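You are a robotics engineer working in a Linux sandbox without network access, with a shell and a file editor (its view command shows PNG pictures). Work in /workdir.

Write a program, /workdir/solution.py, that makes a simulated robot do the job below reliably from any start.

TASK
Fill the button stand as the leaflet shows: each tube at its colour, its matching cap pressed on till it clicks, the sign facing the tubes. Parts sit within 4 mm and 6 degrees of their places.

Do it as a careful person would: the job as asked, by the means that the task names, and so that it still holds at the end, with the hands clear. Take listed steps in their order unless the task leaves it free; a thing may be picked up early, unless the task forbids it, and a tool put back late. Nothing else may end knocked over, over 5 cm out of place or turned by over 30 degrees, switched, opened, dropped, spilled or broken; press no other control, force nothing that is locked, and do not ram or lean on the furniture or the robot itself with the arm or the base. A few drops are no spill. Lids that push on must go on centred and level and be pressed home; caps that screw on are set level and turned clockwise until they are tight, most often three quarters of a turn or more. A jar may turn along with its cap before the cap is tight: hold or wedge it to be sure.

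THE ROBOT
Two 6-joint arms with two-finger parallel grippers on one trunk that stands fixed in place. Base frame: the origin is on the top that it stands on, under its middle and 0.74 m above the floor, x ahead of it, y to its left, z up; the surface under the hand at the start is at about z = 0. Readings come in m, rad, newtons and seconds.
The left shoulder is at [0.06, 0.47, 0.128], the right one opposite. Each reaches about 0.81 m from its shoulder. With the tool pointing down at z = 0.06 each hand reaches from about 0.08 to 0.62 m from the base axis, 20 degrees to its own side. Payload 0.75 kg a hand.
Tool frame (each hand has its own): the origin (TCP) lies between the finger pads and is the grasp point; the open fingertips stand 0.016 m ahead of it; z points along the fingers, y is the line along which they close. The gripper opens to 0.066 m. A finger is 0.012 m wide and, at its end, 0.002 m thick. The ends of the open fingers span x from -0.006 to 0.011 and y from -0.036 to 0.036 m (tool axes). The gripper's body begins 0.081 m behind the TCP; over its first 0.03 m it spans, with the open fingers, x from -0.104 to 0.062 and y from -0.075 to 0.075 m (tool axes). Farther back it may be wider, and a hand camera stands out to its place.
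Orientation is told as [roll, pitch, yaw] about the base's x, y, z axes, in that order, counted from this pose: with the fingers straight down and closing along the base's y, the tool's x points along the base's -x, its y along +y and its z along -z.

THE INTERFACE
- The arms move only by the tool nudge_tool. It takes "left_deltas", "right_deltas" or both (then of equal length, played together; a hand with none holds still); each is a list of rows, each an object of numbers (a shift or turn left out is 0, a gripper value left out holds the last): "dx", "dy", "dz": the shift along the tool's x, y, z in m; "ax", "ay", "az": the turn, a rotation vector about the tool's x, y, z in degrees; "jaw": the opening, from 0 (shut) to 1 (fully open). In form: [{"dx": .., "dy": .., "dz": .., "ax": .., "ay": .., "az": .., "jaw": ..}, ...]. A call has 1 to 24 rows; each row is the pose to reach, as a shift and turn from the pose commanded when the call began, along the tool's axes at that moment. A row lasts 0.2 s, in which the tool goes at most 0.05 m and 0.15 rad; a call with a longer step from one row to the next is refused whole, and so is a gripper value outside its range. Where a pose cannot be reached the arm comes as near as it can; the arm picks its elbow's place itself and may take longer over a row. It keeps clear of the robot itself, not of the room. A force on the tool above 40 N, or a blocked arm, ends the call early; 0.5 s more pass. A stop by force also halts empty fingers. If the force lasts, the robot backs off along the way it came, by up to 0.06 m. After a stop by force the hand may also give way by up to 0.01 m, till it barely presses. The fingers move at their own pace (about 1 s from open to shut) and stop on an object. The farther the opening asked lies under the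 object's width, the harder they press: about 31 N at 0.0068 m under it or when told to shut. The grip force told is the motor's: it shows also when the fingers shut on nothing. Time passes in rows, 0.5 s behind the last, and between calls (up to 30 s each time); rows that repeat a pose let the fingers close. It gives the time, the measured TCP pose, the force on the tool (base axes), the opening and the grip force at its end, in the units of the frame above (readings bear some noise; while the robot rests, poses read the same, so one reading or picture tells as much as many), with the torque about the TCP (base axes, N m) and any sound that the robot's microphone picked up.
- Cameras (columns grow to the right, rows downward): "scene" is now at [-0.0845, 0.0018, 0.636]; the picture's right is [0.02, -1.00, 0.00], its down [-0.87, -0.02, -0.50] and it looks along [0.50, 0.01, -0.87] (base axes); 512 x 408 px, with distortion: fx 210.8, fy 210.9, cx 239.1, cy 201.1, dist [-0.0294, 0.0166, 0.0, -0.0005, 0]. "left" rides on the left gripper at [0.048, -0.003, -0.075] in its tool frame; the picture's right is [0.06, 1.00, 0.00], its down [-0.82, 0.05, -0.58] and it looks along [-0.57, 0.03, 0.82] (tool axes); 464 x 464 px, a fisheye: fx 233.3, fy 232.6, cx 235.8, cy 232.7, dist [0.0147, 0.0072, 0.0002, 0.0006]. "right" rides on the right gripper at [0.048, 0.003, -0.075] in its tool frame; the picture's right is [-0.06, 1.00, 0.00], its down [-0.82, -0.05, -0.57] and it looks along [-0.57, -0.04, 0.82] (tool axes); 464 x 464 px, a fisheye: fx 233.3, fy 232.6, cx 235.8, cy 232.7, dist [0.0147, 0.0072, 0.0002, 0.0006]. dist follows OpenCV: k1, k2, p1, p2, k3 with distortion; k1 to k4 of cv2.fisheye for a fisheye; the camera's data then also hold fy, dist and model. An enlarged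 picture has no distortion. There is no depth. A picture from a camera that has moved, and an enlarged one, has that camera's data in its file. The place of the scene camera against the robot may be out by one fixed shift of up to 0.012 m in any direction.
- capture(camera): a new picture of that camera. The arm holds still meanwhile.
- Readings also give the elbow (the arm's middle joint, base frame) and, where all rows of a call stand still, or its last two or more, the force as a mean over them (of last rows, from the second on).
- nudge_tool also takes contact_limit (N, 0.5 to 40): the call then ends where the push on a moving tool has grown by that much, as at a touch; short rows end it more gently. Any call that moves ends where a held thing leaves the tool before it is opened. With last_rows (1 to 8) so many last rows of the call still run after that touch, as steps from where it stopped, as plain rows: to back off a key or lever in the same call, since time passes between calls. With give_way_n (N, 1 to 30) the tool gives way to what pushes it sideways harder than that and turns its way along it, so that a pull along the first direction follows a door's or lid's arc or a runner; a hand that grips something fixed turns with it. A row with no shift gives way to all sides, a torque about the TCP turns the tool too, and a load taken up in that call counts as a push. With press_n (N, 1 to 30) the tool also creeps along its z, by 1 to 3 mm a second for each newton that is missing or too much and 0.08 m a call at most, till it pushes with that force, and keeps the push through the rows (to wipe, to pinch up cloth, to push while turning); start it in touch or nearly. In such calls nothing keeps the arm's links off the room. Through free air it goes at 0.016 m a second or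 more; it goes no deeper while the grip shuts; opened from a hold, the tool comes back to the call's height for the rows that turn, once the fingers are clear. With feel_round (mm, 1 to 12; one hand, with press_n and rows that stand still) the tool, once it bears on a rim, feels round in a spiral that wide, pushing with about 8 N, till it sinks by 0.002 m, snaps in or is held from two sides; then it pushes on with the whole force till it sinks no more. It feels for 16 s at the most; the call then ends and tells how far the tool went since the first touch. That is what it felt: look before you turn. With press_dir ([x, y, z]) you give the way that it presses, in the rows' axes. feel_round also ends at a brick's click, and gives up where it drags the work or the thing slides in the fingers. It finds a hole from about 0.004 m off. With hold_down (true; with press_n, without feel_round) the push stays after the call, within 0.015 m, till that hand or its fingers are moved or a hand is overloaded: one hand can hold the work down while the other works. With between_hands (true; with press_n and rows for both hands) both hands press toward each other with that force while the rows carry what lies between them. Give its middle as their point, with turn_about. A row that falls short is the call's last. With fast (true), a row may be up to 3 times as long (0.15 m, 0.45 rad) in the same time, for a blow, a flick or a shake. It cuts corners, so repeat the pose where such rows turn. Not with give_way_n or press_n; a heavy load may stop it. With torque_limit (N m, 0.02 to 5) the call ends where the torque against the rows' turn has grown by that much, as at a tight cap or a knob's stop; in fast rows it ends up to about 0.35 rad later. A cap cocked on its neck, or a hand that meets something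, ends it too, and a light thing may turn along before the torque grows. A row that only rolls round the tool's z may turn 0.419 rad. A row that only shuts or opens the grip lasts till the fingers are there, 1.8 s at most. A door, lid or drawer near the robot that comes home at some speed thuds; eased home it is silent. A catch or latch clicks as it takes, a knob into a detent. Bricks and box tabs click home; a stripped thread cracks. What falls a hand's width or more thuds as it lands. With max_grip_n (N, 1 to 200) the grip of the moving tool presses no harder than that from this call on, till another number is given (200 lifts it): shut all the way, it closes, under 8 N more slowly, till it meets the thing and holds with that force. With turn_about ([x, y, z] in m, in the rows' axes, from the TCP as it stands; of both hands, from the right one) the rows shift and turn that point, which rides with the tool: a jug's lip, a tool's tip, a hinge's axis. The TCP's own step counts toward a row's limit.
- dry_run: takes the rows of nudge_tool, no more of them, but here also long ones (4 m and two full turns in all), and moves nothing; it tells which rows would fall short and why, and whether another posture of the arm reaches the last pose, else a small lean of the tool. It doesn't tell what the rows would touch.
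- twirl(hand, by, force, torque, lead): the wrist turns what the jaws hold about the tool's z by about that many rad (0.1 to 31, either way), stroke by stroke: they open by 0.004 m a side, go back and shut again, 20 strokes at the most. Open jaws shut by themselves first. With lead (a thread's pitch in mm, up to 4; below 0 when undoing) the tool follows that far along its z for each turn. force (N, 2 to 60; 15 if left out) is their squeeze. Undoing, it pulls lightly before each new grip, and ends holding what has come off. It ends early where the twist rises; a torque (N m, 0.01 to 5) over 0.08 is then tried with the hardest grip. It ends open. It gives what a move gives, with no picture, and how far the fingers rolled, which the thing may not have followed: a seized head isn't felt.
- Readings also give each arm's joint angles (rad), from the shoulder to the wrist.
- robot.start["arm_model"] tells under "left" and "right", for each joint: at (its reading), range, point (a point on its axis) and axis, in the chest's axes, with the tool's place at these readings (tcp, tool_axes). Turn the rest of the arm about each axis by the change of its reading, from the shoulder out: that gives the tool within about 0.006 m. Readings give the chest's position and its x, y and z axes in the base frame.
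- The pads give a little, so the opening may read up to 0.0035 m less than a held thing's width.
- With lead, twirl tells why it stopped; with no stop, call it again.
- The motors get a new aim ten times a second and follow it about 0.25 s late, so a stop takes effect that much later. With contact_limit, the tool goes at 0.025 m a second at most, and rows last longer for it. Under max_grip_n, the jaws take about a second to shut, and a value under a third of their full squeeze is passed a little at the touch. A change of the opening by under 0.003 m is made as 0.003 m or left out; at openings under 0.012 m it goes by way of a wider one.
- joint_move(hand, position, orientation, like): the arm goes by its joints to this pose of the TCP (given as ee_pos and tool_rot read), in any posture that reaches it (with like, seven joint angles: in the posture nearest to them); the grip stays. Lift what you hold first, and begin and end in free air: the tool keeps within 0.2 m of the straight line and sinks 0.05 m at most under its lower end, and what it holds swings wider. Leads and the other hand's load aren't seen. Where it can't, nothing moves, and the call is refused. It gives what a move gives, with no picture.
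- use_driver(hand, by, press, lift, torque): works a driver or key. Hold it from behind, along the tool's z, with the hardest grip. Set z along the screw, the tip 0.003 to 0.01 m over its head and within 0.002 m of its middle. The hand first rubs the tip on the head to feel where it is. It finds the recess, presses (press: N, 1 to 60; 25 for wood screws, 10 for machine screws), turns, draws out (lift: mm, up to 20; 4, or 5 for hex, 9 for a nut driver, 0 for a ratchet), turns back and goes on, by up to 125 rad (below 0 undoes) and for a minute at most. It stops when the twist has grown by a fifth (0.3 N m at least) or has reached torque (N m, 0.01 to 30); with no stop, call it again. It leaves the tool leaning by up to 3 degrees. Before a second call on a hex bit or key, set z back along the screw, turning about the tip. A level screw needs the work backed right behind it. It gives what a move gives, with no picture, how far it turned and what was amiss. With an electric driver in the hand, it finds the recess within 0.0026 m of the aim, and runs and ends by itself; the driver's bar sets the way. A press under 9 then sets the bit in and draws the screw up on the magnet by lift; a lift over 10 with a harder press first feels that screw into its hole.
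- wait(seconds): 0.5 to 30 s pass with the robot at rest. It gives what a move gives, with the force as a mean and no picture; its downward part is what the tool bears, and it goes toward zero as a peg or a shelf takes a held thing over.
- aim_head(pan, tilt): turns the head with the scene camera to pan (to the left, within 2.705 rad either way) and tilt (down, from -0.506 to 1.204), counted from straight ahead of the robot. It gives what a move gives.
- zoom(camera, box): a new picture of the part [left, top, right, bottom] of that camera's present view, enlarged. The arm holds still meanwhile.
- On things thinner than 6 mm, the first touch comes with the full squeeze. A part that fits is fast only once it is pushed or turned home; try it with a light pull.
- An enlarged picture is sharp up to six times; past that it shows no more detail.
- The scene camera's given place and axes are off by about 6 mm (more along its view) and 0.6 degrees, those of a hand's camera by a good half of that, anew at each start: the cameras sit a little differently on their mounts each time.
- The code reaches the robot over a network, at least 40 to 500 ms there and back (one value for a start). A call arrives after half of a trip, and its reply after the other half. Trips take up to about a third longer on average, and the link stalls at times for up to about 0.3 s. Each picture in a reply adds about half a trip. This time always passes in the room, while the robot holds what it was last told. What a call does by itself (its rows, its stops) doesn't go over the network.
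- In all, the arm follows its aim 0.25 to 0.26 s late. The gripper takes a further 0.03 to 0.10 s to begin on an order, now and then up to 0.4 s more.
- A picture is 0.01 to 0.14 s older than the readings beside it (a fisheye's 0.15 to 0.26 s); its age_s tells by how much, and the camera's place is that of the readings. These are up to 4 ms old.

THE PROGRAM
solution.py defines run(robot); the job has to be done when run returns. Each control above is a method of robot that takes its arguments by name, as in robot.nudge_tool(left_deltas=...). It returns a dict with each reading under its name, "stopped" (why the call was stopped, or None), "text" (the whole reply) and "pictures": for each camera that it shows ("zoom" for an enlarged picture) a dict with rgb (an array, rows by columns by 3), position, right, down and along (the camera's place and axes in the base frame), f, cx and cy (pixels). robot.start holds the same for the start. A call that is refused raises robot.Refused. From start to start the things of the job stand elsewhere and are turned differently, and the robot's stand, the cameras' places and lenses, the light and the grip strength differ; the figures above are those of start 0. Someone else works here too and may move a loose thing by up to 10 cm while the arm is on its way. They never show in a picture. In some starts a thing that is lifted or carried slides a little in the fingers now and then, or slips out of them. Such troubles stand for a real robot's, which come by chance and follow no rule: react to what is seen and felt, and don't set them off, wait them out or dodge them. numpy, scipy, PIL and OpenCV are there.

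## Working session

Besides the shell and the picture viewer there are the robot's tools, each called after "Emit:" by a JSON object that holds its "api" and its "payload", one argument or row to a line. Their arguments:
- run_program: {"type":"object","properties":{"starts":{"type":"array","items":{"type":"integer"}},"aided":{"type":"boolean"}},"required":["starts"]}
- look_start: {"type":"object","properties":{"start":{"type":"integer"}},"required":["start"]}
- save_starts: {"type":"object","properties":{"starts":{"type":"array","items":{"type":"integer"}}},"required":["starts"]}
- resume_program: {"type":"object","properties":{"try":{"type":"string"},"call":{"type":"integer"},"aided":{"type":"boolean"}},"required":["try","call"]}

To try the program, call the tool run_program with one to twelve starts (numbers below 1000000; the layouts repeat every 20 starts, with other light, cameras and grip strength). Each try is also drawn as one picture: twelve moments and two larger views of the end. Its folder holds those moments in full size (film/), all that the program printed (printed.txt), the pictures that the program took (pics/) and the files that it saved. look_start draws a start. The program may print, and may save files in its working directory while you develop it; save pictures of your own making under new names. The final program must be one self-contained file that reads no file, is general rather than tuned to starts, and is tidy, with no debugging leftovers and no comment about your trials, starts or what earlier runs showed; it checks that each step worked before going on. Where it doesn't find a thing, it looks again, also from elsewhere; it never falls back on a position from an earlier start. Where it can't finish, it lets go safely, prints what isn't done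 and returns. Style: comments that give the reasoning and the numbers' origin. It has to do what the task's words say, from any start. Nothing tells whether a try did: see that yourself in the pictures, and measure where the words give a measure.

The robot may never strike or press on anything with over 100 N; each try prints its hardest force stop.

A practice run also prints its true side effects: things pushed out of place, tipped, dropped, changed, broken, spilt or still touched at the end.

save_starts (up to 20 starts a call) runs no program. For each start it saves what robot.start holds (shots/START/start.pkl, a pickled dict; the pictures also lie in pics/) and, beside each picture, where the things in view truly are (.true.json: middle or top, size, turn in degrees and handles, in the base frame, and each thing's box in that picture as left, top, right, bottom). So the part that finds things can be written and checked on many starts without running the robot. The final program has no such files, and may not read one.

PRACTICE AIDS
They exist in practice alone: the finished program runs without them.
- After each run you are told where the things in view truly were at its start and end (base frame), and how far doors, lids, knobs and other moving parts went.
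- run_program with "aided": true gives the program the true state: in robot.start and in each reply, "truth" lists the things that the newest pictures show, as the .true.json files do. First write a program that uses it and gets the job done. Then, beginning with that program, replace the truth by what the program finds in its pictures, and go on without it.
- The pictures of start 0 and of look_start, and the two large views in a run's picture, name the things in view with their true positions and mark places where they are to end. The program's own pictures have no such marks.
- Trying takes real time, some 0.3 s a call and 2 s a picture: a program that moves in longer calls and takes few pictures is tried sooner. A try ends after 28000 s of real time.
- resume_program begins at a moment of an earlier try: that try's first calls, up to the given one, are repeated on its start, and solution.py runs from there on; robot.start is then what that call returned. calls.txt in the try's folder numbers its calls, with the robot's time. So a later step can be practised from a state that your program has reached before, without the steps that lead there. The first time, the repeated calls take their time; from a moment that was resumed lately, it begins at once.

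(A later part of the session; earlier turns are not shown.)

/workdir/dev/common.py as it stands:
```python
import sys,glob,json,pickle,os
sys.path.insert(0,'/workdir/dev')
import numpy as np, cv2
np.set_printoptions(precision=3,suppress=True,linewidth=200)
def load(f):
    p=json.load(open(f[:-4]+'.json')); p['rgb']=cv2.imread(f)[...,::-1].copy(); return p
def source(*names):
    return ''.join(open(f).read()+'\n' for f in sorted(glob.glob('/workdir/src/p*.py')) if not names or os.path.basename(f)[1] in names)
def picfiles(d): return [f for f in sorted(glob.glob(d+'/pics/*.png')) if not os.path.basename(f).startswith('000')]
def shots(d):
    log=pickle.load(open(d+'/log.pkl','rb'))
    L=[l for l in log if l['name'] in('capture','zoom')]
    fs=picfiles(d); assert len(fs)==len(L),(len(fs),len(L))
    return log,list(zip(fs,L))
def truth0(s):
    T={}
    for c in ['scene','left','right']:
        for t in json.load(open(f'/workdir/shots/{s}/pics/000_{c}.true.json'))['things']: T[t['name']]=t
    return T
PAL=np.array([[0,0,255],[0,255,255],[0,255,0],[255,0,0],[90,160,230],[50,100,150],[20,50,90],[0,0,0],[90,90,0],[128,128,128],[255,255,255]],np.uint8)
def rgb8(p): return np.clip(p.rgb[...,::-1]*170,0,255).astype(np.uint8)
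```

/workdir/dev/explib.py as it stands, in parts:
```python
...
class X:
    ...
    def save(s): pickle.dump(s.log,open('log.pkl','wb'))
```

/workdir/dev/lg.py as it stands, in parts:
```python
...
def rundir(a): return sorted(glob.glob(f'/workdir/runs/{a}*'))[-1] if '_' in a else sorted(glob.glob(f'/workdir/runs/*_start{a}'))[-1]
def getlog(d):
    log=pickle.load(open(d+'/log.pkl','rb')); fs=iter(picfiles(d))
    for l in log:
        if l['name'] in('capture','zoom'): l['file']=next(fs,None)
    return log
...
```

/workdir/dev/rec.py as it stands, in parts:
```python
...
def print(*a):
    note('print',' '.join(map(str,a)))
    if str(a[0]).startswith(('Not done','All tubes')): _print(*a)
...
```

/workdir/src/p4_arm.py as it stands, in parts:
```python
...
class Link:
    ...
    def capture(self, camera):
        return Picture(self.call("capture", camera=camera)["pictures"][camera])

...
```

```bash
cd /workdir/dev; python3 lg.py 027_start130 270-380 | grep -v 'settle nudg' | cut -c1-220
```

```text
270 grasp capt r | yellow cap [-1.8 1.9 -0.5][-0.1 -0.1 -0.0] 93/0.88
271 grasp>lower nudg r n10 p[307.4 -225.1 19.8] F[-0.5 0.0 0.7] o59.9 contact=6
272 grasp capt r | yellow cap [-0.1 0.2 0.9][-0.4 0.2 -0.0] 91/0.86
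273 grasp>jaws nudg r n1 p[307.0 -226.5 18.3] F[-0.9 0.4 1.5] o36.1
274  nudg r n8 p[303.2 -231.4 49.4] F[-1.0 -0.5 -2.5] o36.1
275  nudg r n2 p[306.3 -226.7 57.8] F[-0.4 0.6 -2.0] o36.1
276 deliver>travel nudg r n11 p[433.9 -96.2 183.8] F[-2.4 -4.5 -2.0] o36.1
277 deliver>put_cap>sight capt r | stand [-0.0 -0.1 0.1][-0.0 -0.1 0.0] 150/0.84 | yellow cap [-1.7 -0.1 -1.2][0.0 0.2 -0.0] 85/0.80 | yellow cap [-1.7 -0.1 -1.2][0.0 0.2 -0.0] 87/0.82 | yellow tube [-0.6 -1.4 -0.5][-0.1
281 deliver>put_cap>hover>sight capt r | stand [0.2 0.3 0.6][0.2 -0.1 -0.0] 127/0.84 | yellow cap [-0.1 -0.0 0.2][0.0 0.1 -0.0] 89/0.84 | yellow cap [-0.2 -0.0 0.2][0.0 0.0 -0.0] 87/0.82
282 deliver>put_cap>lower nudg r n14 p[432.2 -93.7 120.0] F[-0.6 -0.6 -1.3] o35.8 contact=4 STOP stopped in row 8 (.. the force on the tool ch
283 deliver>put_cap>lower nudg r n10 p[433.3 -92.3 110.0] F[0.5 0.8 -0.1] o35.8 contact=4 STOP stopped in row 9 (.. the force on the tool ch
284 deliver>put_cap>lower nudg r n7 p[432.4 -92.6 109.1] F[0.2 -0.3 2.9] o35.8 contact=4 STOP stopped in row 6 (.. the force on the tool ch
285 liver>put_cap>press_home>lower nudg r n23 p[431.4 -94.2 108.9] F[-1.8 -1.2 0.4] o35.8 contact=8 STOP stopped in row 7 (.. the force on the tool ch
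286 liver>put_cap>press_home>lower nudg r n23 p[431.5 -94.2 109.0] F[-2.5 -2.0 -0.9] o35.8 contact=12 STOP stopped in row 8 (.. the force on the tool ch
287 liver>put_cap>press_home>lower nudg r n23 p[432.1 -94.2 108.5] F[-1.2 -2.1 -1.3] o35.8 contact=16 STOP stopped in row 9 (.. the force on the tool ch heard: snap
288 put_cap>press_home>let_go>jaws nudg r n1 p[430.5 -95.8 108.8] F[-3.2 -2.2 -1.1] o49.0
289 iver>put_cap>press_home>let_go nudg r n8 p[431.8 -95.5 137.6] F[-0.3 -0.1 -2.2] o49.0
290 iver>put_cap>press_home>let_go nudg r n2 p[431.5 -95.8 149.0] F[2.0 1.7 -0.9] o49.0
291 liver>put_cap>press_home>check capt r | stand [0.0 0.2 0.4][0.0 -0.0 0.0] 122/0.75 | yellow cap [-0.5 -0.0 0.9][0.0 0.0 0.0] 21/0.20 | yellow cap [-0.5 -0.0 0.9][0.0 0.0 0.0] 21/0.20 || yellow cap: it isn't seen on i
292 survey>park>travel nudg r n19 p[281.2 -443.3 268.4] F[2.1 0.4 2.0] o65.8
293 survey>survey capt s
294 survey>survey zoom s | stand [-0.0 0.0 0.3][-0.0 0.0 -0.0] 295/0.90
295 survey>survey zoom s
296 survey>survey zoom s | yellow cap [-1.7 3.3 2.0][-0.0 0.1 11.5] 62/0.58 | yellow cap [-2.3 4.1 2.3][-0.0 0.0 9.9] 68/0.64
297 survey>survey zoom s | sign [-0.2 0.6 -1.5][0.0 -0.1 -4.6] 152/0.78
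298 locate>inspect>travel nudg r n13 p[426.5 -272.5 167.5] F[-2.1 -1.2 -0.1] o65.8
299 locate>inspect capt r | yellow cap [0.6 2.2 -1.1][-0.0 -0.1 -8.5] 96/0.91
300 approach>travel nudg r n17 p[452.6 -175.9 106.7] F[-3.9 -1.9 0.2] o59.9
301 grasp capt r | yellow cap [0.1 5.1 -1.4][-0.0 -0.2 -11.0] 94/0.89
304 grasp capt r | yellow cap [0.0 4.9 -2.3][0.0 0.1 -10.8] 93/0.88
305 grasp>lower nudg r n11 p[462.1 -167.6 89.6] F[-0.2 0.8 4.4] o59.9 contact=6
306 grasp>lower nudg r n7 p[465.7 -161.9 85.1] F[0.6 1.1 7.8] o59.9 contact=6
307 grasp>lower nudg r n6 p[464.6 -157.2 84.0] F[-0.9 -0.1 0.6] o59.9 contact=6 STOP stopped in row 6 (.. the force on the tool ch
308 grasp nudg r n8 p[462.7 -158.1 113.4] F[0.1 0.6 -2.1] o59.9
309 grasp nudg r n2 p[464.9 -157.6 123.0] F[-0.5 -0.5 -2.4] o59.9 || yellow cap: it isn't between the fingers
310 survey>park>travel nudg r n23 p[275.7 -438.8 268.3] F[0.7 -0.4 -0.7] o65.8
311 survey>survey capt s
312 survey>survey zoom s | stand [-0.0 -0.0 0.3][-0.0 0.0 0.0] 297/0.90
313 survey>survey zoom s
314 survey>survey zoom s | yellow cap [-2.3 -0.9 -0.7][-0.0 0.1 7.4] 47/0.44 | yellow cap [-1.8 -1.4 -0.9][-0.0 0.1 5.9] 47/0.44 | yellow cap [-1.3 1.0 0.5][-0.0 0.1 9.0] 72/0.68
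315 survey>survey zoom s | sign [-5.2 -3.4 -0.8][1.4 0.1 -4.1] 153/0.78
316 locate>inspect>travel nudg r n15 p[426.5 -227.5 143.2] F[-2.3 -1.0 -0.5] o65.8
317 locate>inspect capt r | yellow cap [1.3 2.7 -0.8][-0.0 -0.2 -15.8] 92/0.87
318 approach>travel nudg r n18 p[450.0 -169.0 112.0] F[-3.5 -1.0 0.5] o59.9
319 grasp capt r | yellow cap [1.9 4.7 -1.9][0.0 0.0 -18.1] 95/0.90
322 grasp capt r | yellow cap [1.8 4.8 -2.2][-0.0 -0.1 -18.6] 91/0.86
323 grasp>lower nudg r n11 p[465.6 -165.8 96.2] F[1.6 1.3 6.0] o59.9 contact=6
324 grasp>lower nudg r n9 p[471.7 -159.7 93.7] F[-1.0 0.7 11.0] o59.9 contact=6
325 grasp>lower nudg r n8 p[474.1 -156.6 96.3] F[-0.5 -0.6 0.6] o59.9 contact=6 STOP stopped in row 5 (.. the arm was blocked (han
326 grasp nudg r n8 p[472.1 -158.0 123.2] F[-0.6 -0.1 -2.6] o59.9
327 grasp nudg r n2 p[474.0 -157.0 134.7] F[0.4 -0.3 -1.3] o59.9 || yellow cap: it isn't between the fingers
328 survey>park>travel nudg r n23 p[274.7 -440.8 270.9] F[2.2 0.0 1.9] o65.8
329 survey>survey capt s
330 survey>survey zoom s | stand [-0.0 0.0 0.3][-0.0 0.0 -0.0] 299/0.91
331 survey>survey zoom s
332 survey>survey zoom s | yellow cap [-3.2 -0.1 -0.2][-0.0 0.1 8.8] 55/0.52 | yellow cap [-3.4 -0.5 -0.5][-0.0 0.2 8.9] 49/0.46 | yellow cap [-1.0 0.1 -0.1][-0.0 0.1 6.8] 62/0.58
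333 survey>survey zoom s | sign [-4.3 -5.1 -1.3][1.3 0.1 -3.9] 156/0.80
334 locate>inspect>travel nudg r n15 p[419.5 -225.1 139.1] F[-2.0 -0.9 0.3] o65.8
335 locate>inspect capt r | yellow cap [1.9 1.4 -0.7][-0.0 -0.2 -15.4] 89/0.84
336 approach>travel nudg r n17 p[451.1 -170.2 108.5] F[-3.8 -1.0 0.7] o59.9
337 grasp capt r | yellow cap [1.8 3.1 -1.9][-0.0 -0.1 -17.8] 97/0.92
340 grasp capt r | yellow cap [1.6 2.8 -1.9][0.0 0.0 -17.8] 92/0.87
341 grasp>lower nudg r n11 p[464.6 -166.6 94.6] F[0.5 0.2 4.7] o59.9 contact=6
342 grasp>lower nudg r n8 p[470.0 -160.6 91.7] F[-1.4 1.0 10.7] o59.9 contact=6
343 grasp>lower nudg r n8 p[473.9 -155.8 92.9] F[-0.2 -0.4 0.0] o59.9 contact=6 STOP stopped in row 7 (.. the arm was blocked (han
344 grasp nudg r n8 p[471.0 -157.0 120.0] F[-0.5 1.0 -2.0] o59.9
345 grasp nudg r n2 p[473.3 -156.0 131.9] F[0.0 -0.7 -1.6] o59.9 || yellow cap: it isn't between the fingers
346 survey>park>travel nudg r n23 p[274.4 -440.8 273.0] F[2.0 1.2 1.8] o65.8
347 survey>survey capt s
348 survey>survey zoom s | stand [-0.0 -0.0 0.3][-0.0 -0.0 -0.0] 299/0.91
349 survey>survey zoom s | yellow cap [0.7 -0.1 0.7][0.0 0.0 -0.2] 35/0.33 | yellow cap [1.5 -1.1 0.7][-0.0 0.0 -0.4] 38/0.36
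350 survey>survey zoom s | yellow cap [-2.2 -0.0 -0.2][-0.0 0.1 6.7] 44/0.42 | yellow cap [-2.0 -0.3 -0.3][-0.0 0.1 6.1] 41/0.39 | yellow cap [-1.2 1.3 0.7][-0.0 0.1 8.3] 50/0.47 | yellow cap [-1.2 1.4 0.8][-0.0 0.1 8.5]
351 survey>survey zoom s | sign [-4.0 -3.2 -1.0][1.3 0.1 -3.5] 164/0.85
352 locate>seek>vantage>travel nudg l n12 p[281.8 242.8 202.0] F[-0.9 -0.1 0.0] o66.1
353 locate>seek>vantage capt l
354 locate>seek>park>travel nudg l n11 p[275.4 437.4 262.8] F[0.7 0.0 -0.7] o66.1
355 locate>seek>vantage>travel nudg r n11 p[284.6 -244.6 201.9] F[-0.9 -0.7 0.3] o65.8
356 locate>seek>vantage capt r | yellow cap [0.8 1.7 0.4][-0.0 -0.1 0.2] 74/0.70
357 locate>seek>inspect>travel nudg r n9 p[419.7 -215.5 135.2] F[-2.7 -1.5 -0.7] o65.8
358 locate>seek>inspect capt r | yellow cap [1.3 2.5 -0.7][-0.0 -0.1 -15.7] 74/0.70
359 approach>travel nudg r n24 p[420.0 -131.5 154.8] F[1.3 1.4 1.4] o59.9
360 approach>travel nudg r n4 p[460.3 -177.9 110.0] F[2.1 0.2 1.3] o59.9
361 grasp capt r | yellow cap [-1.3 5.6 0.0][-0.0 -0.1 -17.5] 41/0.39 | yellow cap [-1.1 5.8 -0.6][0.0 0.1 -15.7] 44/0.42
363 grasp capt r | yellow cap [-0.9 5.7 -0.4][-0.0 -0.2 -16.4] 51/0.48 | yellow cap [-1.0 5.7 -0.5][-0.0 -0.2 -15.6] 50/0.47
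364 grasp>lower nudg r n10 p[458.6 -175.0 68.0] F[0.9 0.2 1.7] o59.9 contact=6
365 grasp>lower nudg r n1 p[458.0 -175.7 64.5] F[0.6 0.0 2.2] o59.9 contact=6
366 grasp>jaws nudg r n1 p[458.5 -176.2 63.6] F[0.4 -0.9 2.5] o36.7
367  nudg r n8 p[456.3 -178.6 87.0] F[-0.3 -0.8 -2.8] o36.7
368  nudg r n5 p[458.7 -176.5 104.6] F[1.0 0.7 -1.9] o36.7
369 deliver>set_down>travel nudg r n24 p[241.0 -292.0 216.6] F[1.3 2.6 0.0] o36.7
370 deliver>set_down>travel nudg r n10 p[200.5 -138.6 84.9] F[0.2 -6.1 20.8] o36.7
371 deliver>set_down capt r | yellow cap [0.2 -0.2 -0.6][0.0 -1.8 0.0] 15/0.14 | yellow cap [0.2 -0.2 -0.6][0.0 -1.8 0.0] 15/0.14 | yellow cap [0.2 -0.2 -0.6][0.0 -1.8 0.0] 15/0.14 | yellow cap [0.2 -0.2 -0.6][0.0 -1.8 0
373 free_hands>set_down>travel nudg r n24 p[285.4 -202.5 138.9] F[0.3 0.3 0.8] o33.6
374 free_hands>set_down>travel nudg r n5 p[334.4 -246.4 66.3] F[-0.3 0.3 1.5] o33.6
375 free_hands>set_down capt r | yellow cap [0.4 0.1 -1.1][0.0 -0.5 -0.0] 12/0.11 | yellow cap [0.4 0.1 -1.1][0.0 -0.5 -0.0] 12/0.11 | yellow cap [0.4 0.1 -1.1][0.0 -0.5 -0.0] 12/0.11 | yellow cap [0.4 0.1 -1.1][0.0 -0.5
377 free_hands>set_down>lower nudg r n12 p[331.9 -252.0 16.7] F[0.5 -0.2 2.2] o33.0 contact=4 STOP stopped in row 11 .. the force on the tool ch
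378 free_hands>set_down>lower nudg r n5 p[331.9 -251.9 16.8] F[0.7 0.2 -0.3] o33.0 contact=4 STOP stopped in row 5 (.. the force on the tool ch
379 ree_hands>set_down>let_go>jaws nudg r n1 p[331.3 -251.8 17.1] F[-0.3 1.0 -0.6] o49.0
380 free_hands>set_down>let_go nudg r n8 p[328.6 -252.8 51.5] F[0.1 -1.0 -2.1] o49.0
```

```bash
cd /workdir/dev; python3 dr.py 027_start130 281,291,296,299,301,363 2>&1 | tail -3; ls ../runs/027_start130/ ; cat ../runs/027_start130/printed.txt | head -50
```

```text
calls.txt
film
film.png
log.pkl
pics
printed.txt
solution.py
Not done: yellow cap
```

View /workdir/view/a.png

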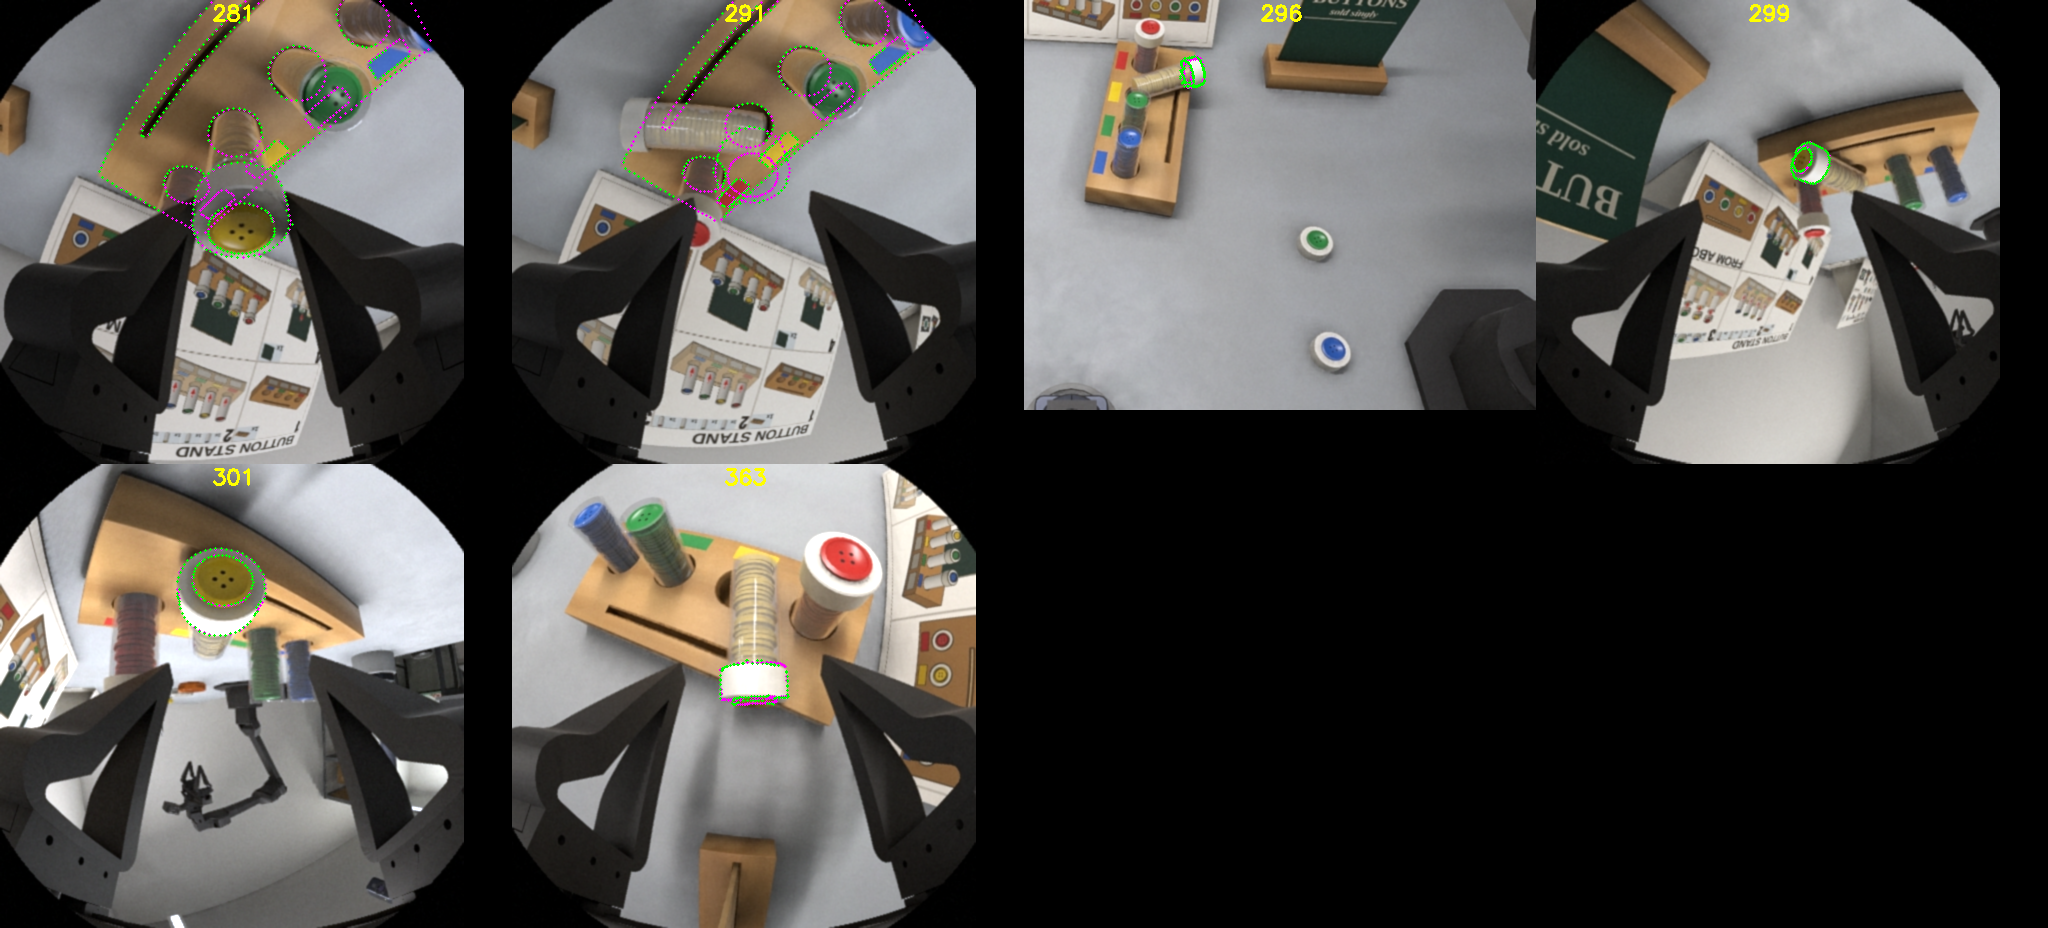

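```bash
cd /workdir/dev; cat lg.py; cat rec.py; sed -n 280,293p ../runs/027_start130/calls.txt | cut -c1-400
```

```text
from common import *
exec(source('1','2','3','4','5','6'))
def rundir(a): return sorted(glob.glob(f'/workdir/runs/{a}*'))[-1] if '_' in a else sorted(glob.glob(f'/workdir/runs/*_start{a}'))[-1]
def getlog(d):
    log=pickle.load(open(d+'/log.pkl','rb')); fs=iter(picfiles(d))
    for l in log:
        if l['name'] in('capture','zoom'): l['file']=next(fs,None)
    return log
def tname(n): return 'buttons sign' if n=='sign' else 'button stand' if n=='stand' else n.replace(' ',' button ')
def f(v,k=1,p=1): return '['+' '.join(f'%.{p}f'%(x*k) for x in np.ravel(v))+']'
def line(l,track=None):
    kw=l['kw']; h=next((k[:-7] for k in kw if k.endswith('_deltas')),kw.get('camera'))
    o=f"{l['n']} {l['where'][-30:]} {l['name'][:4]} {str(h)[0]}"
    if l['name']=='nudge_tool':
        a=l['arms'][h]; s=l['state']
        o+=f" n{kw[h+'_deltas'][0]} p{f(a['tool'][:3,3],1e3)} F{f(s[h+'_contact_force'])} o{s[h+'_opening']*1e3:.1f}"+''.join(f' {k[:7]}={v}' for k,v in kw.items() if 'deltas' not in k and k!='press_dir')
        if l['stopped']: o+=' STOP '+l['stopped'][:18]+'..'+l['stopped'].split(':',1)[-1][:25]
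        o+=''.join(' '+x for x in l['text'].split('\n') if x.startswith('heard'))
    for n in l['notes']:
        if n[0]=='fit': d=n[1]; o+=f" | {d['thing']} {f(d['x'][:3],1e3)}{f(d['x'][3:],57.3)} {d['hits']}/{d['share']:.2f}"
        else: o+=' || '+str(n[1])
    for t in l['truth'] or []:
        if track and t['name'] in map(tname,track): o+=f" <{t['name'][:3]+t['name'][-3:]} {f(t['centre'],1e3,0)} t{t['tilt']}>"
    return o
if __name__=='__main__':
    log=getlog(rundir(sys.argv[1]))
    for r in sys.argv[2].split(','):
        a,b=map(int,r.split('-'))
        for l in log[a-1:b]: print(line(l,sys.argv[3:]))


# ======== development recorder (not part of the final program)
import pickle as _pk, traceback as _tb, sys as _sys
_LOG=[]; _NOTES=[]
def _where():
    return '>'.join(f.name for f in _tb.extract_stack() if f.name in vars(Job) and f.name not in('run','work_on') and f.name not in('attempt','finish') or f.name in('settle','lower','jaws'))
_call0=Link.call
def _call(self,name,**kw):
    r=_call0(self,name,**kw)
    e=dict(n=len(_LOG)+1,name=name,where=_where(),kw={k:(v if 'deltas' not in k else (len(v),v[-1])) for k,v in kw.items()},stopped=r['stopped'],text=r['text'],truth=r.get('truth'),
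           state={k:v for k,v in self.state.items() if k.startswith(('left_','right_','clock'))},notes=[])
    j=_JOB[0]
    if hasattr(j,'table'):
        e['arms']={a.name:dict(tool=a.tool,mount=a.mount.copy(),held=a.held,load=a.load and a.load.name) for a in j.arms}; e['stand']=j.table.stand.T
    _LOG.append(e)
    return r
Link.call=_call
def note(*a):
    if _LOG: _LOG[-1]['notes'].append(a)
_fit0=Fit.__init__
def _fit(self,views,cov,start,*a):
    _fit0(self,views,cov,start,*a)
    for pic,ed,place in views:
        _LOG[pic.n-1]['notes'].append(('fit',dict(thing=getattr(getattr(ed,'__self__',None),'name','fingers'),x=self.x,start=start,hits=self.hits,share=self.share,C=place(self.x),C0=place(0*self.x),T=pic.T@place(self.x),white=pic.white,cov=cov,cam=pic.T)))
_pic0=Picture.__init__
def _pic(self,*a):
    _pic0(self,*a); self.n=len(_LOG)
Picture.__init__=_pic
Fit.__init__=_fit
_print=print
def print(*a):
    note('print',' '.join(map(str,a)))
    if str(a[0]).startswith(('Not done','All tubes')): _print(*a)
_JOB=[None]
_init0=Job.__init__
def _init(self,robot):
    _JOB[0]=self; _init0(self,robot)
Job.__init__=_init
_run0=run
def run(robot):
    try: _run0(robot)
    finally: _pk.dump(_LOG,open('log.pkl','wb'))
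280 607.5 s nudge_tool
281 607.9 s capture
282 610.8 s nudge_tool
283 613.6 s nudge_tool
284 615.7 s nudge_tool
285 618.0 s nudge_tool
286 620.4 s nudge_tool
287 623.1 s nudge_tool
288 624.5 s nudge_tool
289 627.0 s nudge_tool
290 628.3 s nudge_tool
291 628.7 s capture
292 633.8 s nudge_tool
293 634.2 s capture
```

```bash
cd /workdir/dev; python3 - <<'E'
from lg import *
log=getlog(rundir('027_start130'))
for l in log[281:291]:
    print(l['n'], l['text'][:700].replace('\n',' | '))
    print()
for n in (281,291,293):
    for t in log[n-1]['truth'] or []:
        if 'yellow' in t['name']: print(n,t)
E
```

```text
282 clock: 610.8 | left_ee_pos: [0.2711, 0.448, 0.2685] | left_tool_rot: [-0.082, -0.018, -0.15] | left_contact_force: [0.4, 0.7, -0.1] | left_wrist_torque: [-0.02, -0.02, 0.01] | left_opening: 0.0661 | left_grip_force: 0.0 | left_joint angles: [0.026, -0.482, 0.0, 1.899, 0.084, 1.717, -0.113] | left_elbow: [-0.0261, 0.4719, 0.4218] | right_ee_pos: [0.4195, -0.0866, 0.1244] | right_tool_rot: [0.051, -0.234, 0.569] | right_contact_force: [-0.6, -0.6, -1.3] | right_wrist_torque: [0.0, -0.03, 0.02] | right_opening: 0.0358 | right_grip_force: 33.3 | right_joint angles: [0.822, 0.447, 0.0, 1.306, -0.01, 1.15, 0.248] | right_elbow: [0.1849, -0.3362, 0.3729] | right joints allow a turn about the tool's z of: [2.793, -3.316] | chest posit

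283 clock: 613.6 | left_ee_pos: [0.2711, 0.448, 0.2685] | left_tool_rot: [-0.082, -0.018, -0.152] | left_contact_force: [0.7, 0.1, -0.3] | left_wrist_torque: [0.0, -0.02, 0.04] | left_opening: 0.0661 | left_grip_force: 0.0 | left_joint angles: [0.026, -0.482, 0.0, 1.899, 0.084, 1.717, -0.113] | left_elbow: [-0.0261, 0.4719, 0.4218] | right_ee_pos: [0.4207, -0.0853, 0.1145] | right_tool_rot: [0.052, -0.248, 0.569] | right_contact_force: [0.5, 0.8, -0.1] | right_wrist_torque: [0.01, -0.01, -0.02] | right_opening: 0.0358 | right_grip_force: 33.7 | right_joint angles: [0.822, 0.452, 0.0, 1.333, -0.01, 1.105, 0.248] | right_elbow: [0.1861, -0.335, 0.3722] | right joints allow a turn about the tool's z of: [2.793, -3.316] | chest positi

284 clock: 615.7 | left_ee_pos: [0.2711, 0.448, 0.2685] | left_tool_rot: [-0.082, -0.018, -0.152] | left_contact_force: [-0.2, -0.4, 0.2] | left_wrist_torque: [0.02, 0.01, 0.02] | left_opening: 0.0661 | left_grip_force: 0.1 | left_joint angles: [0.026, -0.482, 0.0, 1.899, 0.084, 1.717, -0.113] | left_elbow: [-0.0261, 0.4719, 0.4218] | right_ee_pos: [0.4198, -0.0855, 0.1135] | right_tool_rot: [0.056, -0.244, 0.569] | right_contact_force: [0.2, -0.3, 2.9] | right_wrist_torque: [0.01, 0.04, -0.01] | right_opening: 0.0358 | right_grip_force: 33.1 | right_joint angles: [0.822, 0.452, 0.0, 1.337, -0.007, 1.103, 0.248] | right_elbow: [0.1861, -0.335, 0.3722] | right joints allow a turn about the tool's z of: [2.793, -3.316] | chest posit

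285 clock: 618.0 | left_ee_pos: [0.2711, 0.4481, 0.2685] | left_tool_rot: [-0.082, -0.018, -0.152] | left_contact_force: [0.6, 0.2, 0.0] | left_wrist_torque: [-0.03, -0.01, 0.01] | left_opening: 0.0661 | left_grip_force: 0.0 | left_joint angles: [0.026, -0.482, 0.0, 1.899, 0.084, 1.717, -0.113] | left_elbow: [-0.0259, 0.4721, 0.4211] | right_ee_pos: [0.4188, -0.0871, 0.1133] | right_tool_rot: [0.054, -0.242, 0.566] | right_contact_force: [-1.8, -1.2, 0.4] | right_wrist_torque: [0.01, -0.03, 0.01] | right_opening: 0.0358 | right_grip_force: 32.7 | right_joint angles: [0.822, 0.447, 0.0, 1.346, -0.01, 1.103, 0.251] | right_elbow: [0.185, -0.336, 0.3729] | right joints allow a turn about the tool's z of: [2.793, -3.316] | chest posit

286 clock: 620.4 | left_ee_pos: [0.2711, 0.4481, 0.2685] | left_tool_rot: [-0.082, -0.018, -0.152] | left_contact_force: [-0.3, -0.7, -0.2] | left_wrist_torque: [0.01, -0.04, -0.03] | left_opening: 0.0661 | left_grip_force: 0.0 | left_joint angles: [0.026, -0.482, 0.0, 1.899, 0.084, 1.717, -0.115] | left_elbow: [-0.0259, 0.4721, 0.4211] | right_ee_pos: [0.4189, -0.0871, 0.1133] | right_tool_rot: [0.052, -0.241, 0.566] | right_contact_force: [-2.5, -2.0, -0.9] | right_wrist_torque: [0.03, 0.04, 0.0] | right_opening: 0.0358 | right_grip_force: 33.0 | right_joint angles: [0.82, 0.447, 0.0, 1.344, -0.01, 1.105, 0.251] | right_elbow: [0.185, -0.336, 0.3729] | right joints allow a turn about the tool's z of: [2.793, -3.316] | chest posi

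287 clock: 623.1 | left_ee_pos: [0.2711, 0.4481, 0.2685] | left_tool_rot: [-0.082, -0.018, -0.152] | left_contact_force: [-0.6, -0.3, -0.1] | left_wrist_torque: [-0.04, 0.01, -0.01] | left_opening: 0.0661 | left_grip_force: 0.1 | left_joint angles: [0.026, -0.482, 0.0, 1.899, 0.084, 1.717, -0.115] | left_elbow: [-0.0259, 0.4721, 0.4211] | right_ee_pos: [0.4195, -0.0872, 0.1129] | right_tool_rot: [0.054, -0.253, 0.56] | right_contact_force: [-1.2, -2.1, -1.3] | right_wrist_torque: [0.1, -0.13, -0.01] | right_opening: 0.0358 | right_grip_force: 32.7 | right_joint angles: [0.822, 0.442, 0.0, 1.356, -0.012, 1.086, 0.258] | right_elbow: [0.184, -0.337, 0.3742] | right joints allow a turn about the tool's z of: [2.793, -3.316] | chest p

288 clock: 624.5 | left_ee_pos: [0.2711, 0.4481, 0.2685] | left_tool_rot: [-0.082, -0.018, -0.152] | left_contact_force: [0.1, -0.1, -0.4] | left_mean force: [-0.09, 0.24, 0.17] | left_wrist_torque: [0.0, 0.01, -0.01] | left_opening: 0.0661 | left_grip_force: 0.2 | left_joint angles: [0.026, -0.482, 0.0, 1.899, 0.084, 1.717, -0.115] | left_elbow: [-0.0259, 0.4721, 0.4211] | right_ee_pos: [0.4178, -0.0887, 0.1131] | right_tool_rot: [0.05, -0.237, 0.56] | right_contact_force: [-3.2, -2.2, -1.1] | right_mean force: [-1.86, -2.6, -1.16] | right_wrist_torque: [0.01, 0.02, -0.02] | right_opening: 0.049 | right_grip_force: 0.1 | right_joint angles: [0.822, 0.443, 0.0, 1.349, -0.012, 1.107, 0.258] | right_elbow: [0.1839, -0.3359, 0.373] | r

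289 clock: 627.0 | left_ee_pos: [0.2711, 0.4481, 0.2685] | left_tool_rot: [-0.082, -0.018, -0.152] | left_contact_force: [0.1, 0.0, -0.1] | left_wrist_torque: [0.0, 0.01, -0.01] | left_opening: 0.0661 | left_grip_force: 0.0 | left_joint angles: [0.026, -0.482, 0.0, 1.899, 0.084, 1.717, -0.115] | left_elbow: [-0.0259, 0.4721, 0.4211] | right_ee_pos: [0.4188, -0.0882, 0.1417] | right_tool_rot: [0.045, -0.216, 0.56] | right_contact_force: [-0.3, -0.1, -2.2] | right_wrist_torque: [0.0, -0.03, 0.0] | right_opening: 0.049 | right_grip_force: 0.0 | right_joint angles: [0.822, 0.443, 0.0, 1.251, -0.012, 1.227, 0.258] | right_elbow: [0.1841, -0.336, 0.374] | right joints allow a turn about the tool's z of: [2.793, -3.316] | chest position:

290 clock: 628.3 | left_ee_pos: [0.2711, 0.4481, 0.2685] | left_tool_rot: [-0.082, -0.018, -0.152] | left_contact_force: [-0.3, 0.6, 1.2] | left_wrist_torque: [0.01, 0.01, 0.0] | left_opening: 0.0661 | left_grip_force: 0.2 | left_joint angles: [0.026, -0.482, 0.0, 1.899, 0.084, 1.717, -0.115] | left_elbow: [-0.0259, 0.4721, 0.4211] | right_ee_pos: [0.4184, -0.0885, 0.1531] | right_tool_rot: [0.049, -0.236, 0.56] | right_contact_force: [2.0, 1.7, -0.9] | right_wrist_torque: [-0.03, 0.04, 0.03] | right_opening: 0.049 | right_grip_force: 0.0 | right_joint angles: [0.822, 0.424, 0.0, 1.246, -0.012, 1.232, 0.258] | right_elbow: [0.1811, -0.3401, 0.377] | right joints allow a turn about the tool's z of: [2.793, -3.316] | chest position:

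291 taken

281 {'name': 'yellow button tube', 'centre': [0.422, -0.091, 0.059], 'size': [0.032, 0.032, 0.09], 'yaw': -6.0, 'tilt': 0, 'foot_top_z': [0.014, 0.104]}
281 {'name': 'yellow button cap', 'centre': [0.423, -0.09, 0.123], 'size': [0.038, 0.038, 0.019], 'yaw': 166.0, 'tilt': 1, 'foot_top_z': [0.113, 0.133]}
291 {'name': 'yellow button tube', 'centre': [0.435, -0.126, 0.057], 'size': [0.032, 0.032, 0.09], 'yaw': 17.0, 'tilt': 87, 'foot_top_z': [0.032, 0.081]}
291 {'name': 'yellow button cap', 'centre': [0.448, -0.165, 0.059], 'size': [0.038, 0.038, 0.019], 'yaw': -164.0, 'tilt': 87, 'foot_top_z': [0.032, 0.086]}
293 {'name': 'yellow button tube', 'centre': [0.435, -0.126, 0.057], 'size': [0.032, 0.032, 0.09], 'yaw': 17.0, 'tilt': 87, 'foot_top_z': [0.032, 0.081]}
293 {'name': 'yellow button cap', 'centre': [0.448, -0.165, 0.059], 'size': [0.038, 0.038, 0.019], 'yaw': -164.0, 'tilt': 87, 'foot_top_z': [0.032, 0.086]}
```

```bash
cd /workdir; cat > solution.py <<'E'
def show(robot, tag):
    for cam in ("right", "scene"):
        r = robot.capture(camera=cam)
    print(tag, r["right_ee_pos"], r["right_opening"], [(t["name"], t["centre"], t["tilt"]) for t in r["truth"] if "yellow" in t["name"] or "stand" in t["name"]])

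def run(robot):
    show(robot, "start")
    r = robot.nudge_tool(right_deltas=[{"jaw": 0.049 / 0.066}])
    show(robot, "opened")
    for k in range(4):
        r = robot.nudge_tool(right_deltas=[{"dz": -0.0097*s, "dx": 0.0024*s} for s in (0.5, 1)])
        show(robot, "up%d" % k)
E
```

```text
(no output)
```

Emit:
{"api": "resume_program", "payload": {
  "try": "027_start130",
  "call": 287,
  "aided": true
}}

```text
start 130: the program crashed; ended at 625 s after 2 calls; force stops 0; side effects: bt yellow cap is still touched; picture: runs/028_start130/film.png
truly, at the start (base frame, m): button stand middle [0.391, -0.097, 0.02], turned 168.0 degrees; red button tube middle [0.447, 0.19, 0.045], turned -102.0 degrees; yellow button tube middle [0.35, 0.226, 0.045], turned 156.0 degrees; green button tube middle [0.139, 0.012, 0.045], turned 136.0 degrees; blue button tube middle [0.464, 0.126, 0.045], turned 36.0 degrees; buttons sign middle [0.492, -0.364, 0.085], turned -95.0 degrees; red button cap middle [0.387, -0.249, 0.01], turned -114.0 degrees; yellow button cap middle [0.298, -0.224, 0.01], turned 177.0 degrees; green button cap middle [0.22, -0.293, 0.01], turned -76.0 degrees; blue button cap middle [0.091, -0.281, 0.01], turned -74.0 degrees; leaflet middle [0.653, -0.009, 0.133], turned -93.0 degrees; sign holder middle [0.492, -0.364, 0.015], turned -95.0 degrees; purple sieve middle [0.385, 0.458, 0.012], turned 35.0 degrees; orange sieve middle [0.26, 0.458, 0.012], turned -65.0 degrees
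truly, at the end (base frame, m): button stand middle [0.391, -0.097, 0.02], turned 168.0 degrees; red button tube middle [0.479, -0.104, 0.059], turned -160.0 degrees; yellow button tube middle [0.422, -0.091, 0.06], turned -5.0 degrees; green button tube middle [0.365, -0.08, 0.059], turned 93.0 degrees; blue button tube middle [0.308, -0.067, 0.059], turned 24.0 degrees; buttons sign middle [0.492, -0.364, 0.085], turned -95.0 degrees; red button cap middle [0.479, -0.104, 0.1], turned -81.0 degrees; yellow button cap middle [0.423, -0.091, 0.101], turned 167.0 degrees; green button cap middle [0.22, -0.293, 0.01], turned -76.0 degrees; blue button cap middle [0.091, -0.281, 0.01], turned -74.0 degrees; leaflet middle [0.653, -0.009, 0.133], turned -93.0 degrees; orange sieve middle [0.26, 0.458, 0.012], turned -65.0 degrees; purple sieve middle [0.385, 0.458, 0.012], turned 35.0 degrees; catch pan middle [0.26, 0.588, 0.012], turned -90.0 degrees; sign holder middle [0.492, -0.364, 0.015], turned -95.0 degrees; green sieve middle [0.385, 0.588, 0.012], turned -15.0 degrees
Traceback (most recent call last):
  File "solution.py", line 7, in run
    show(robot, "start")
    ~~~~^^^^^^^^^^^^^^^^
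  File "solution.py", line 4, in show
    print(tag, r["right_ee_pos"], r["right_opening"], [(t["name"], t["centre"], t["tilt"]) for t in r["truth"] if "yellow" in t["name"] or "stand" in t["name"]])
               ~^^^^^^^^^^^^^^^^
KeyError: 'right_ee_pos'
```

```bash
cd /workdir; sed -i 's/r\["right_ee_pos"\], r\["right_opening"\], //' solution.py; cat solution.py
```

```text
def show(robot, tag):
    for cam in ("right", "scene"):
        r = robot.capture(camera=cam)
    print(tag, [(t["name"], t["centre"], t["tilt"]) for t in r["truth"] if "yellow" in t["name"] or "stand" in t["name"]])

def run(robot):
    show(robot, "start")
    r = robot.nudge_tool(right_deltas=[{"jaw": 0.049 / 0.066}])
    show(robot, "opened")
    for k in range(4):
        r = robot.nudge_tool(right_deltas=[{"dz": -0.0097*s, "dx": 0.0024*s} for s in (0.5, 1)])
        show(robot, "up%d" % k)
```

Emit:
{"api": "resume_program", "payload": {
  "try": "027_start130",
  "call": 287,
  "aided": true
}}

```text
start 130: the program ran to its end; ended at 637 s after 17 calls; force stops 0; side effects: none; picture: runs/029_start130/film.png
truly, at the start (base frame, m): button stand middle [0.391, -0.097, 0.02], turned 168.0 degrees; red button tube middle [0.447, 0.19, 0.045], turned -102.0 degrees; yellow button tube middle [0.35, 0.226, 0.045], turned 156.0 degrees; green button tube middle [0.139, 0.012, 0.045], turned 136.0 degrees; blue button tube middle [0.464, 0.126, 0.045], turned 36.0 degrees; buttons sign middle [0.492, -0.364, 0.085], turned -95.0 degrees; red button cap middle [0.387, -0.249, 0.01], turned -114.0 degrees; yellow button cap middle [0.298, -0.224, 0.01], turned 177.0 degrees; green button cap middle [0.22, -0.293, 0.01], turned -76.0 degrees; blue button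 cap middle [0.091, -0.281, 0.01], turned -74.0 degrees; leaflet middle [0.653, -0.009, 0.133], turned -93.0 degrees; sign holder middle [0.492, -0.364, 0.015], turned -95.0 degrees; purple sieve middle [0.385, 0.458, 0.012], turned 35.0 degrees; orange sieve middle [0.26, 0.458, 0.012], turned -65.0 degrees
truly, at the end (base frame, m): button stand middle [0.391, -0.097, 0.02], turned 168.0 degrees; red button tube middle [0.479, -0.104, 0.059], turned -160.0 degrees; yellow button tube middle [0.422, -0.091, 0.059], turned -5.0 degrees; green button tube middle [0.365, -0.08, 0.059], turned 93.0 degrees; blue button tube middle [0.308, -0.067, 0.059], turned 24.0 degrees; buttons sign middle [0.492, -0.364, 0.085], turned -95.0 degrees; red button cap middle [0.479, -0.104, 0.1], turned -81.0 degrees; yellow button cap middle [0.422, -0.091, 0.1], turned 167.0 degrees; green button cap middle [0.22, -0.293, 0.01], turned -76.0 degrees; blue button cap middle [0.091, -0.281, 0.01], turned -74.0 degrees; leaflet middle [0.653, -0.009, 0.133], turned -93.0 degrees; orange sieve middle [0.26, 0.458, 0.012], turned -65.0 degrees; purple sieve middle [0.385, 0.458, 0.012], turned 35.0 degrees; catch pan middle [0.26, 0.588, 0.012], turned -90.0 degrees; sign holder middle [0.492, -0.364, 0.015], turned -95.0 degrees; green sieve middle [0.385, 0.588, 0.012], turned -15.0 degrees
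start [('button stand', [0.391, -0.097, 0.02], 0), ('yellow button tube', [0.422, -0.091, 0.06], 1), ('yellow button cap', [0.423, -0.091, 0.101], 1)]
opened [('button stand', [0.391, -0.097, 0.02], 0), ('yellow button tube', [0.421, -0.089, 0.061], 4), ('yellow button cap', [0.419, -0.087, 0.102], 4)]
up0 [('button stand', [0.391, -0.097, 0.02], 0), ('yellow button tube', [0.42, -0.09, 0.06], 4), ('yellow button cap', [0.417, -0.09, 0.101], 4)]
up1 [('button stand', [0.391, -0.097, 0.02], 0), ('yellow button tube', [0.422, -0.091, 0.059], 0), ('yellow button cap', [0.422, -0.091, 0.1], 0)]
up2 [('button stand', [0.391, -0.097, 0.02], 0), ('yellow button tube', [0.422, -0.091, 0.059], 0), ('yellow button cap', [0.422, -0.091, 0.1], 0)]
up3 [('button stand', [0.391, -0.097, 0.02], 0), ('yellow button tube', [0.422, -0.091, 0.059], 0), ('yellow button cap', [0.422, -0.091, 0.1], 0)]
```

```bash
cd /workdir/runs/029_start130; ls pics | head -30; python3 - <<'E'
from PIL import Image
import glob
fs=sorted(glob.glob('pics/*right.png'))
print(fs)
ims=[Image.open(f).crop((132,120,332,300)).resize((600,540),Image.LANCZOS) for f in fs[-6:-2]]
W=Image.new('RGB',(600*len(ims),540))
for i,m in enumerate(ims): W.paste(m,(600*i,0))
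W.save('/workdir/view/a.png')
E
```

```text
337_right.json
337_right.png
338_scene.json
338_scene.png
340_right.json
340_right.png
341_scene.json
341_scene.png
343_right.json
343_right.png
344_scene.json
344_scene.png
346_right.json
346_right.png
347_scene.json
347_scene.png
349_right.json
349_right.png
350_scene.json
350_scene.png
352_right.json
352_right.png
353_scene.json
353_scene.png
['pics/337_right.png', 'pics/340_right.png', 'pics/343_right.png', 'pics/346_right.png', 'pics/349_right.png', 'pics/352_right.png']
```

View /workdir/view/a.png

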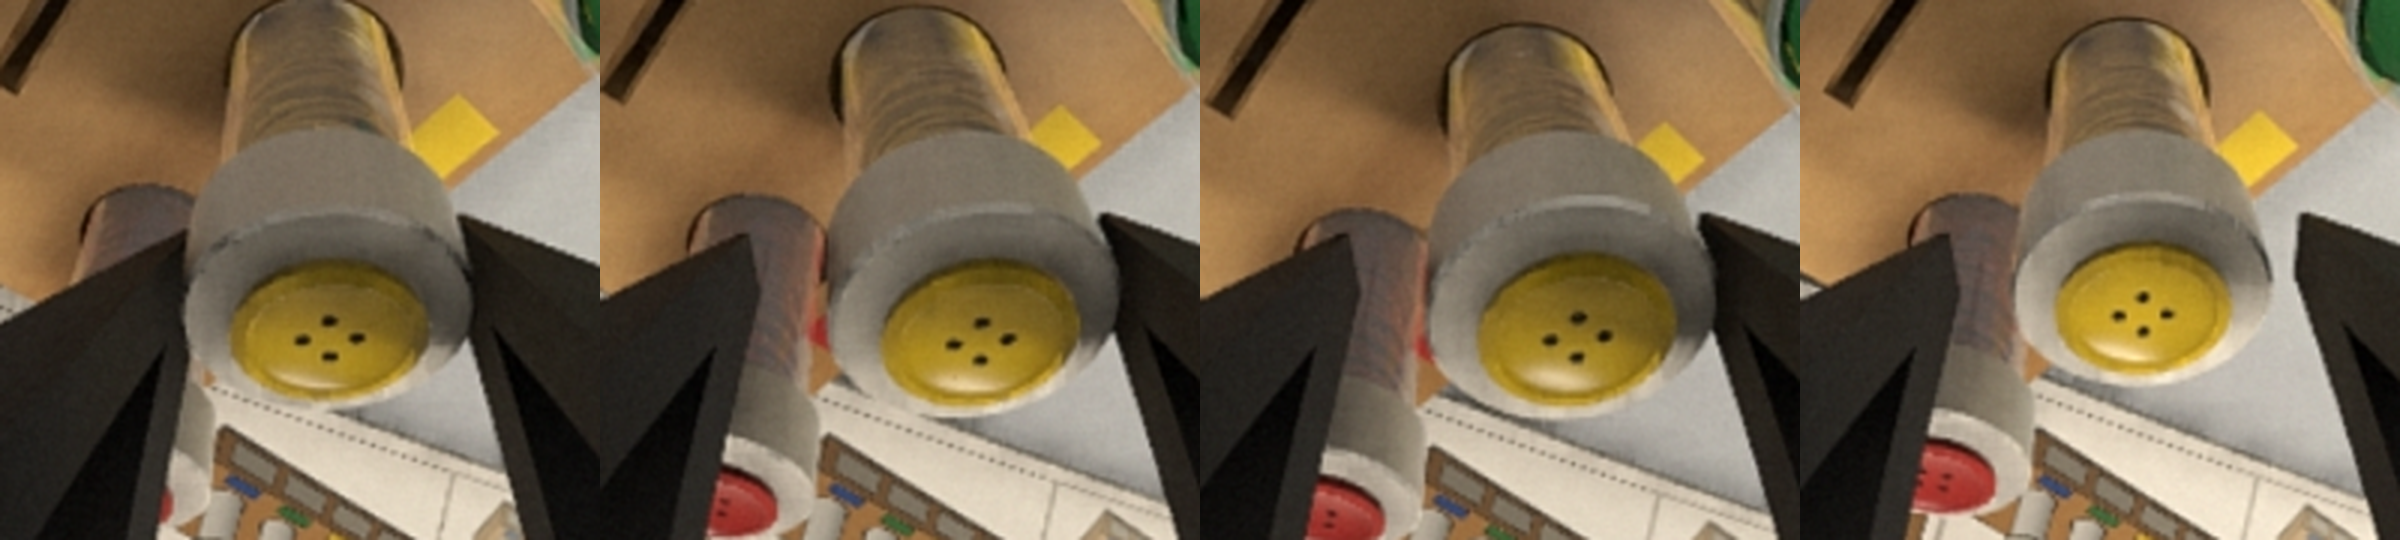

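```bash
cd /workdir; cat > solution.py <<'E'
def show(robot, tag):
    r = robot.capture(camera="right")
    print(tag, [(t["name"][-4:], t["centre"], t["tilt"]) for t in r["truth"] if "yellow" in t["name"]])

def run(robot):
    show(robot, "start")
    for w in (0.049, 0.053, 0.057, 0.061):
        r = robot.nudge_tool(right_deltas=[{"jaw": w / 0.066}])
        print(r["right_ee_pos"], r["right_contact_force"], r["right_opening"], r["right_grip_force"])
        show(robot, "opened %s" % w)
E
cd dev; python3 - <<'E'
from lg import *
import collections
C=collections.Counter()
for d in sorted(glob.glob('/workdir/runs/02[3-7]_*')):
    try: log=getlog(d)
    except Exception as e: continue
    for l in log:
        if 'snap' in l['text'] and l['name']=='nudge_tool': C[(l['where'].split('>')[-2:][0],l['kw'].get('contact_limit'))]+=1
print(C)
E
```

```text
Counter({('press_home', 8): 40, ('put_cap', 4): 33, ('press_home', 12): 7, ('press_home', 16): 4})
```

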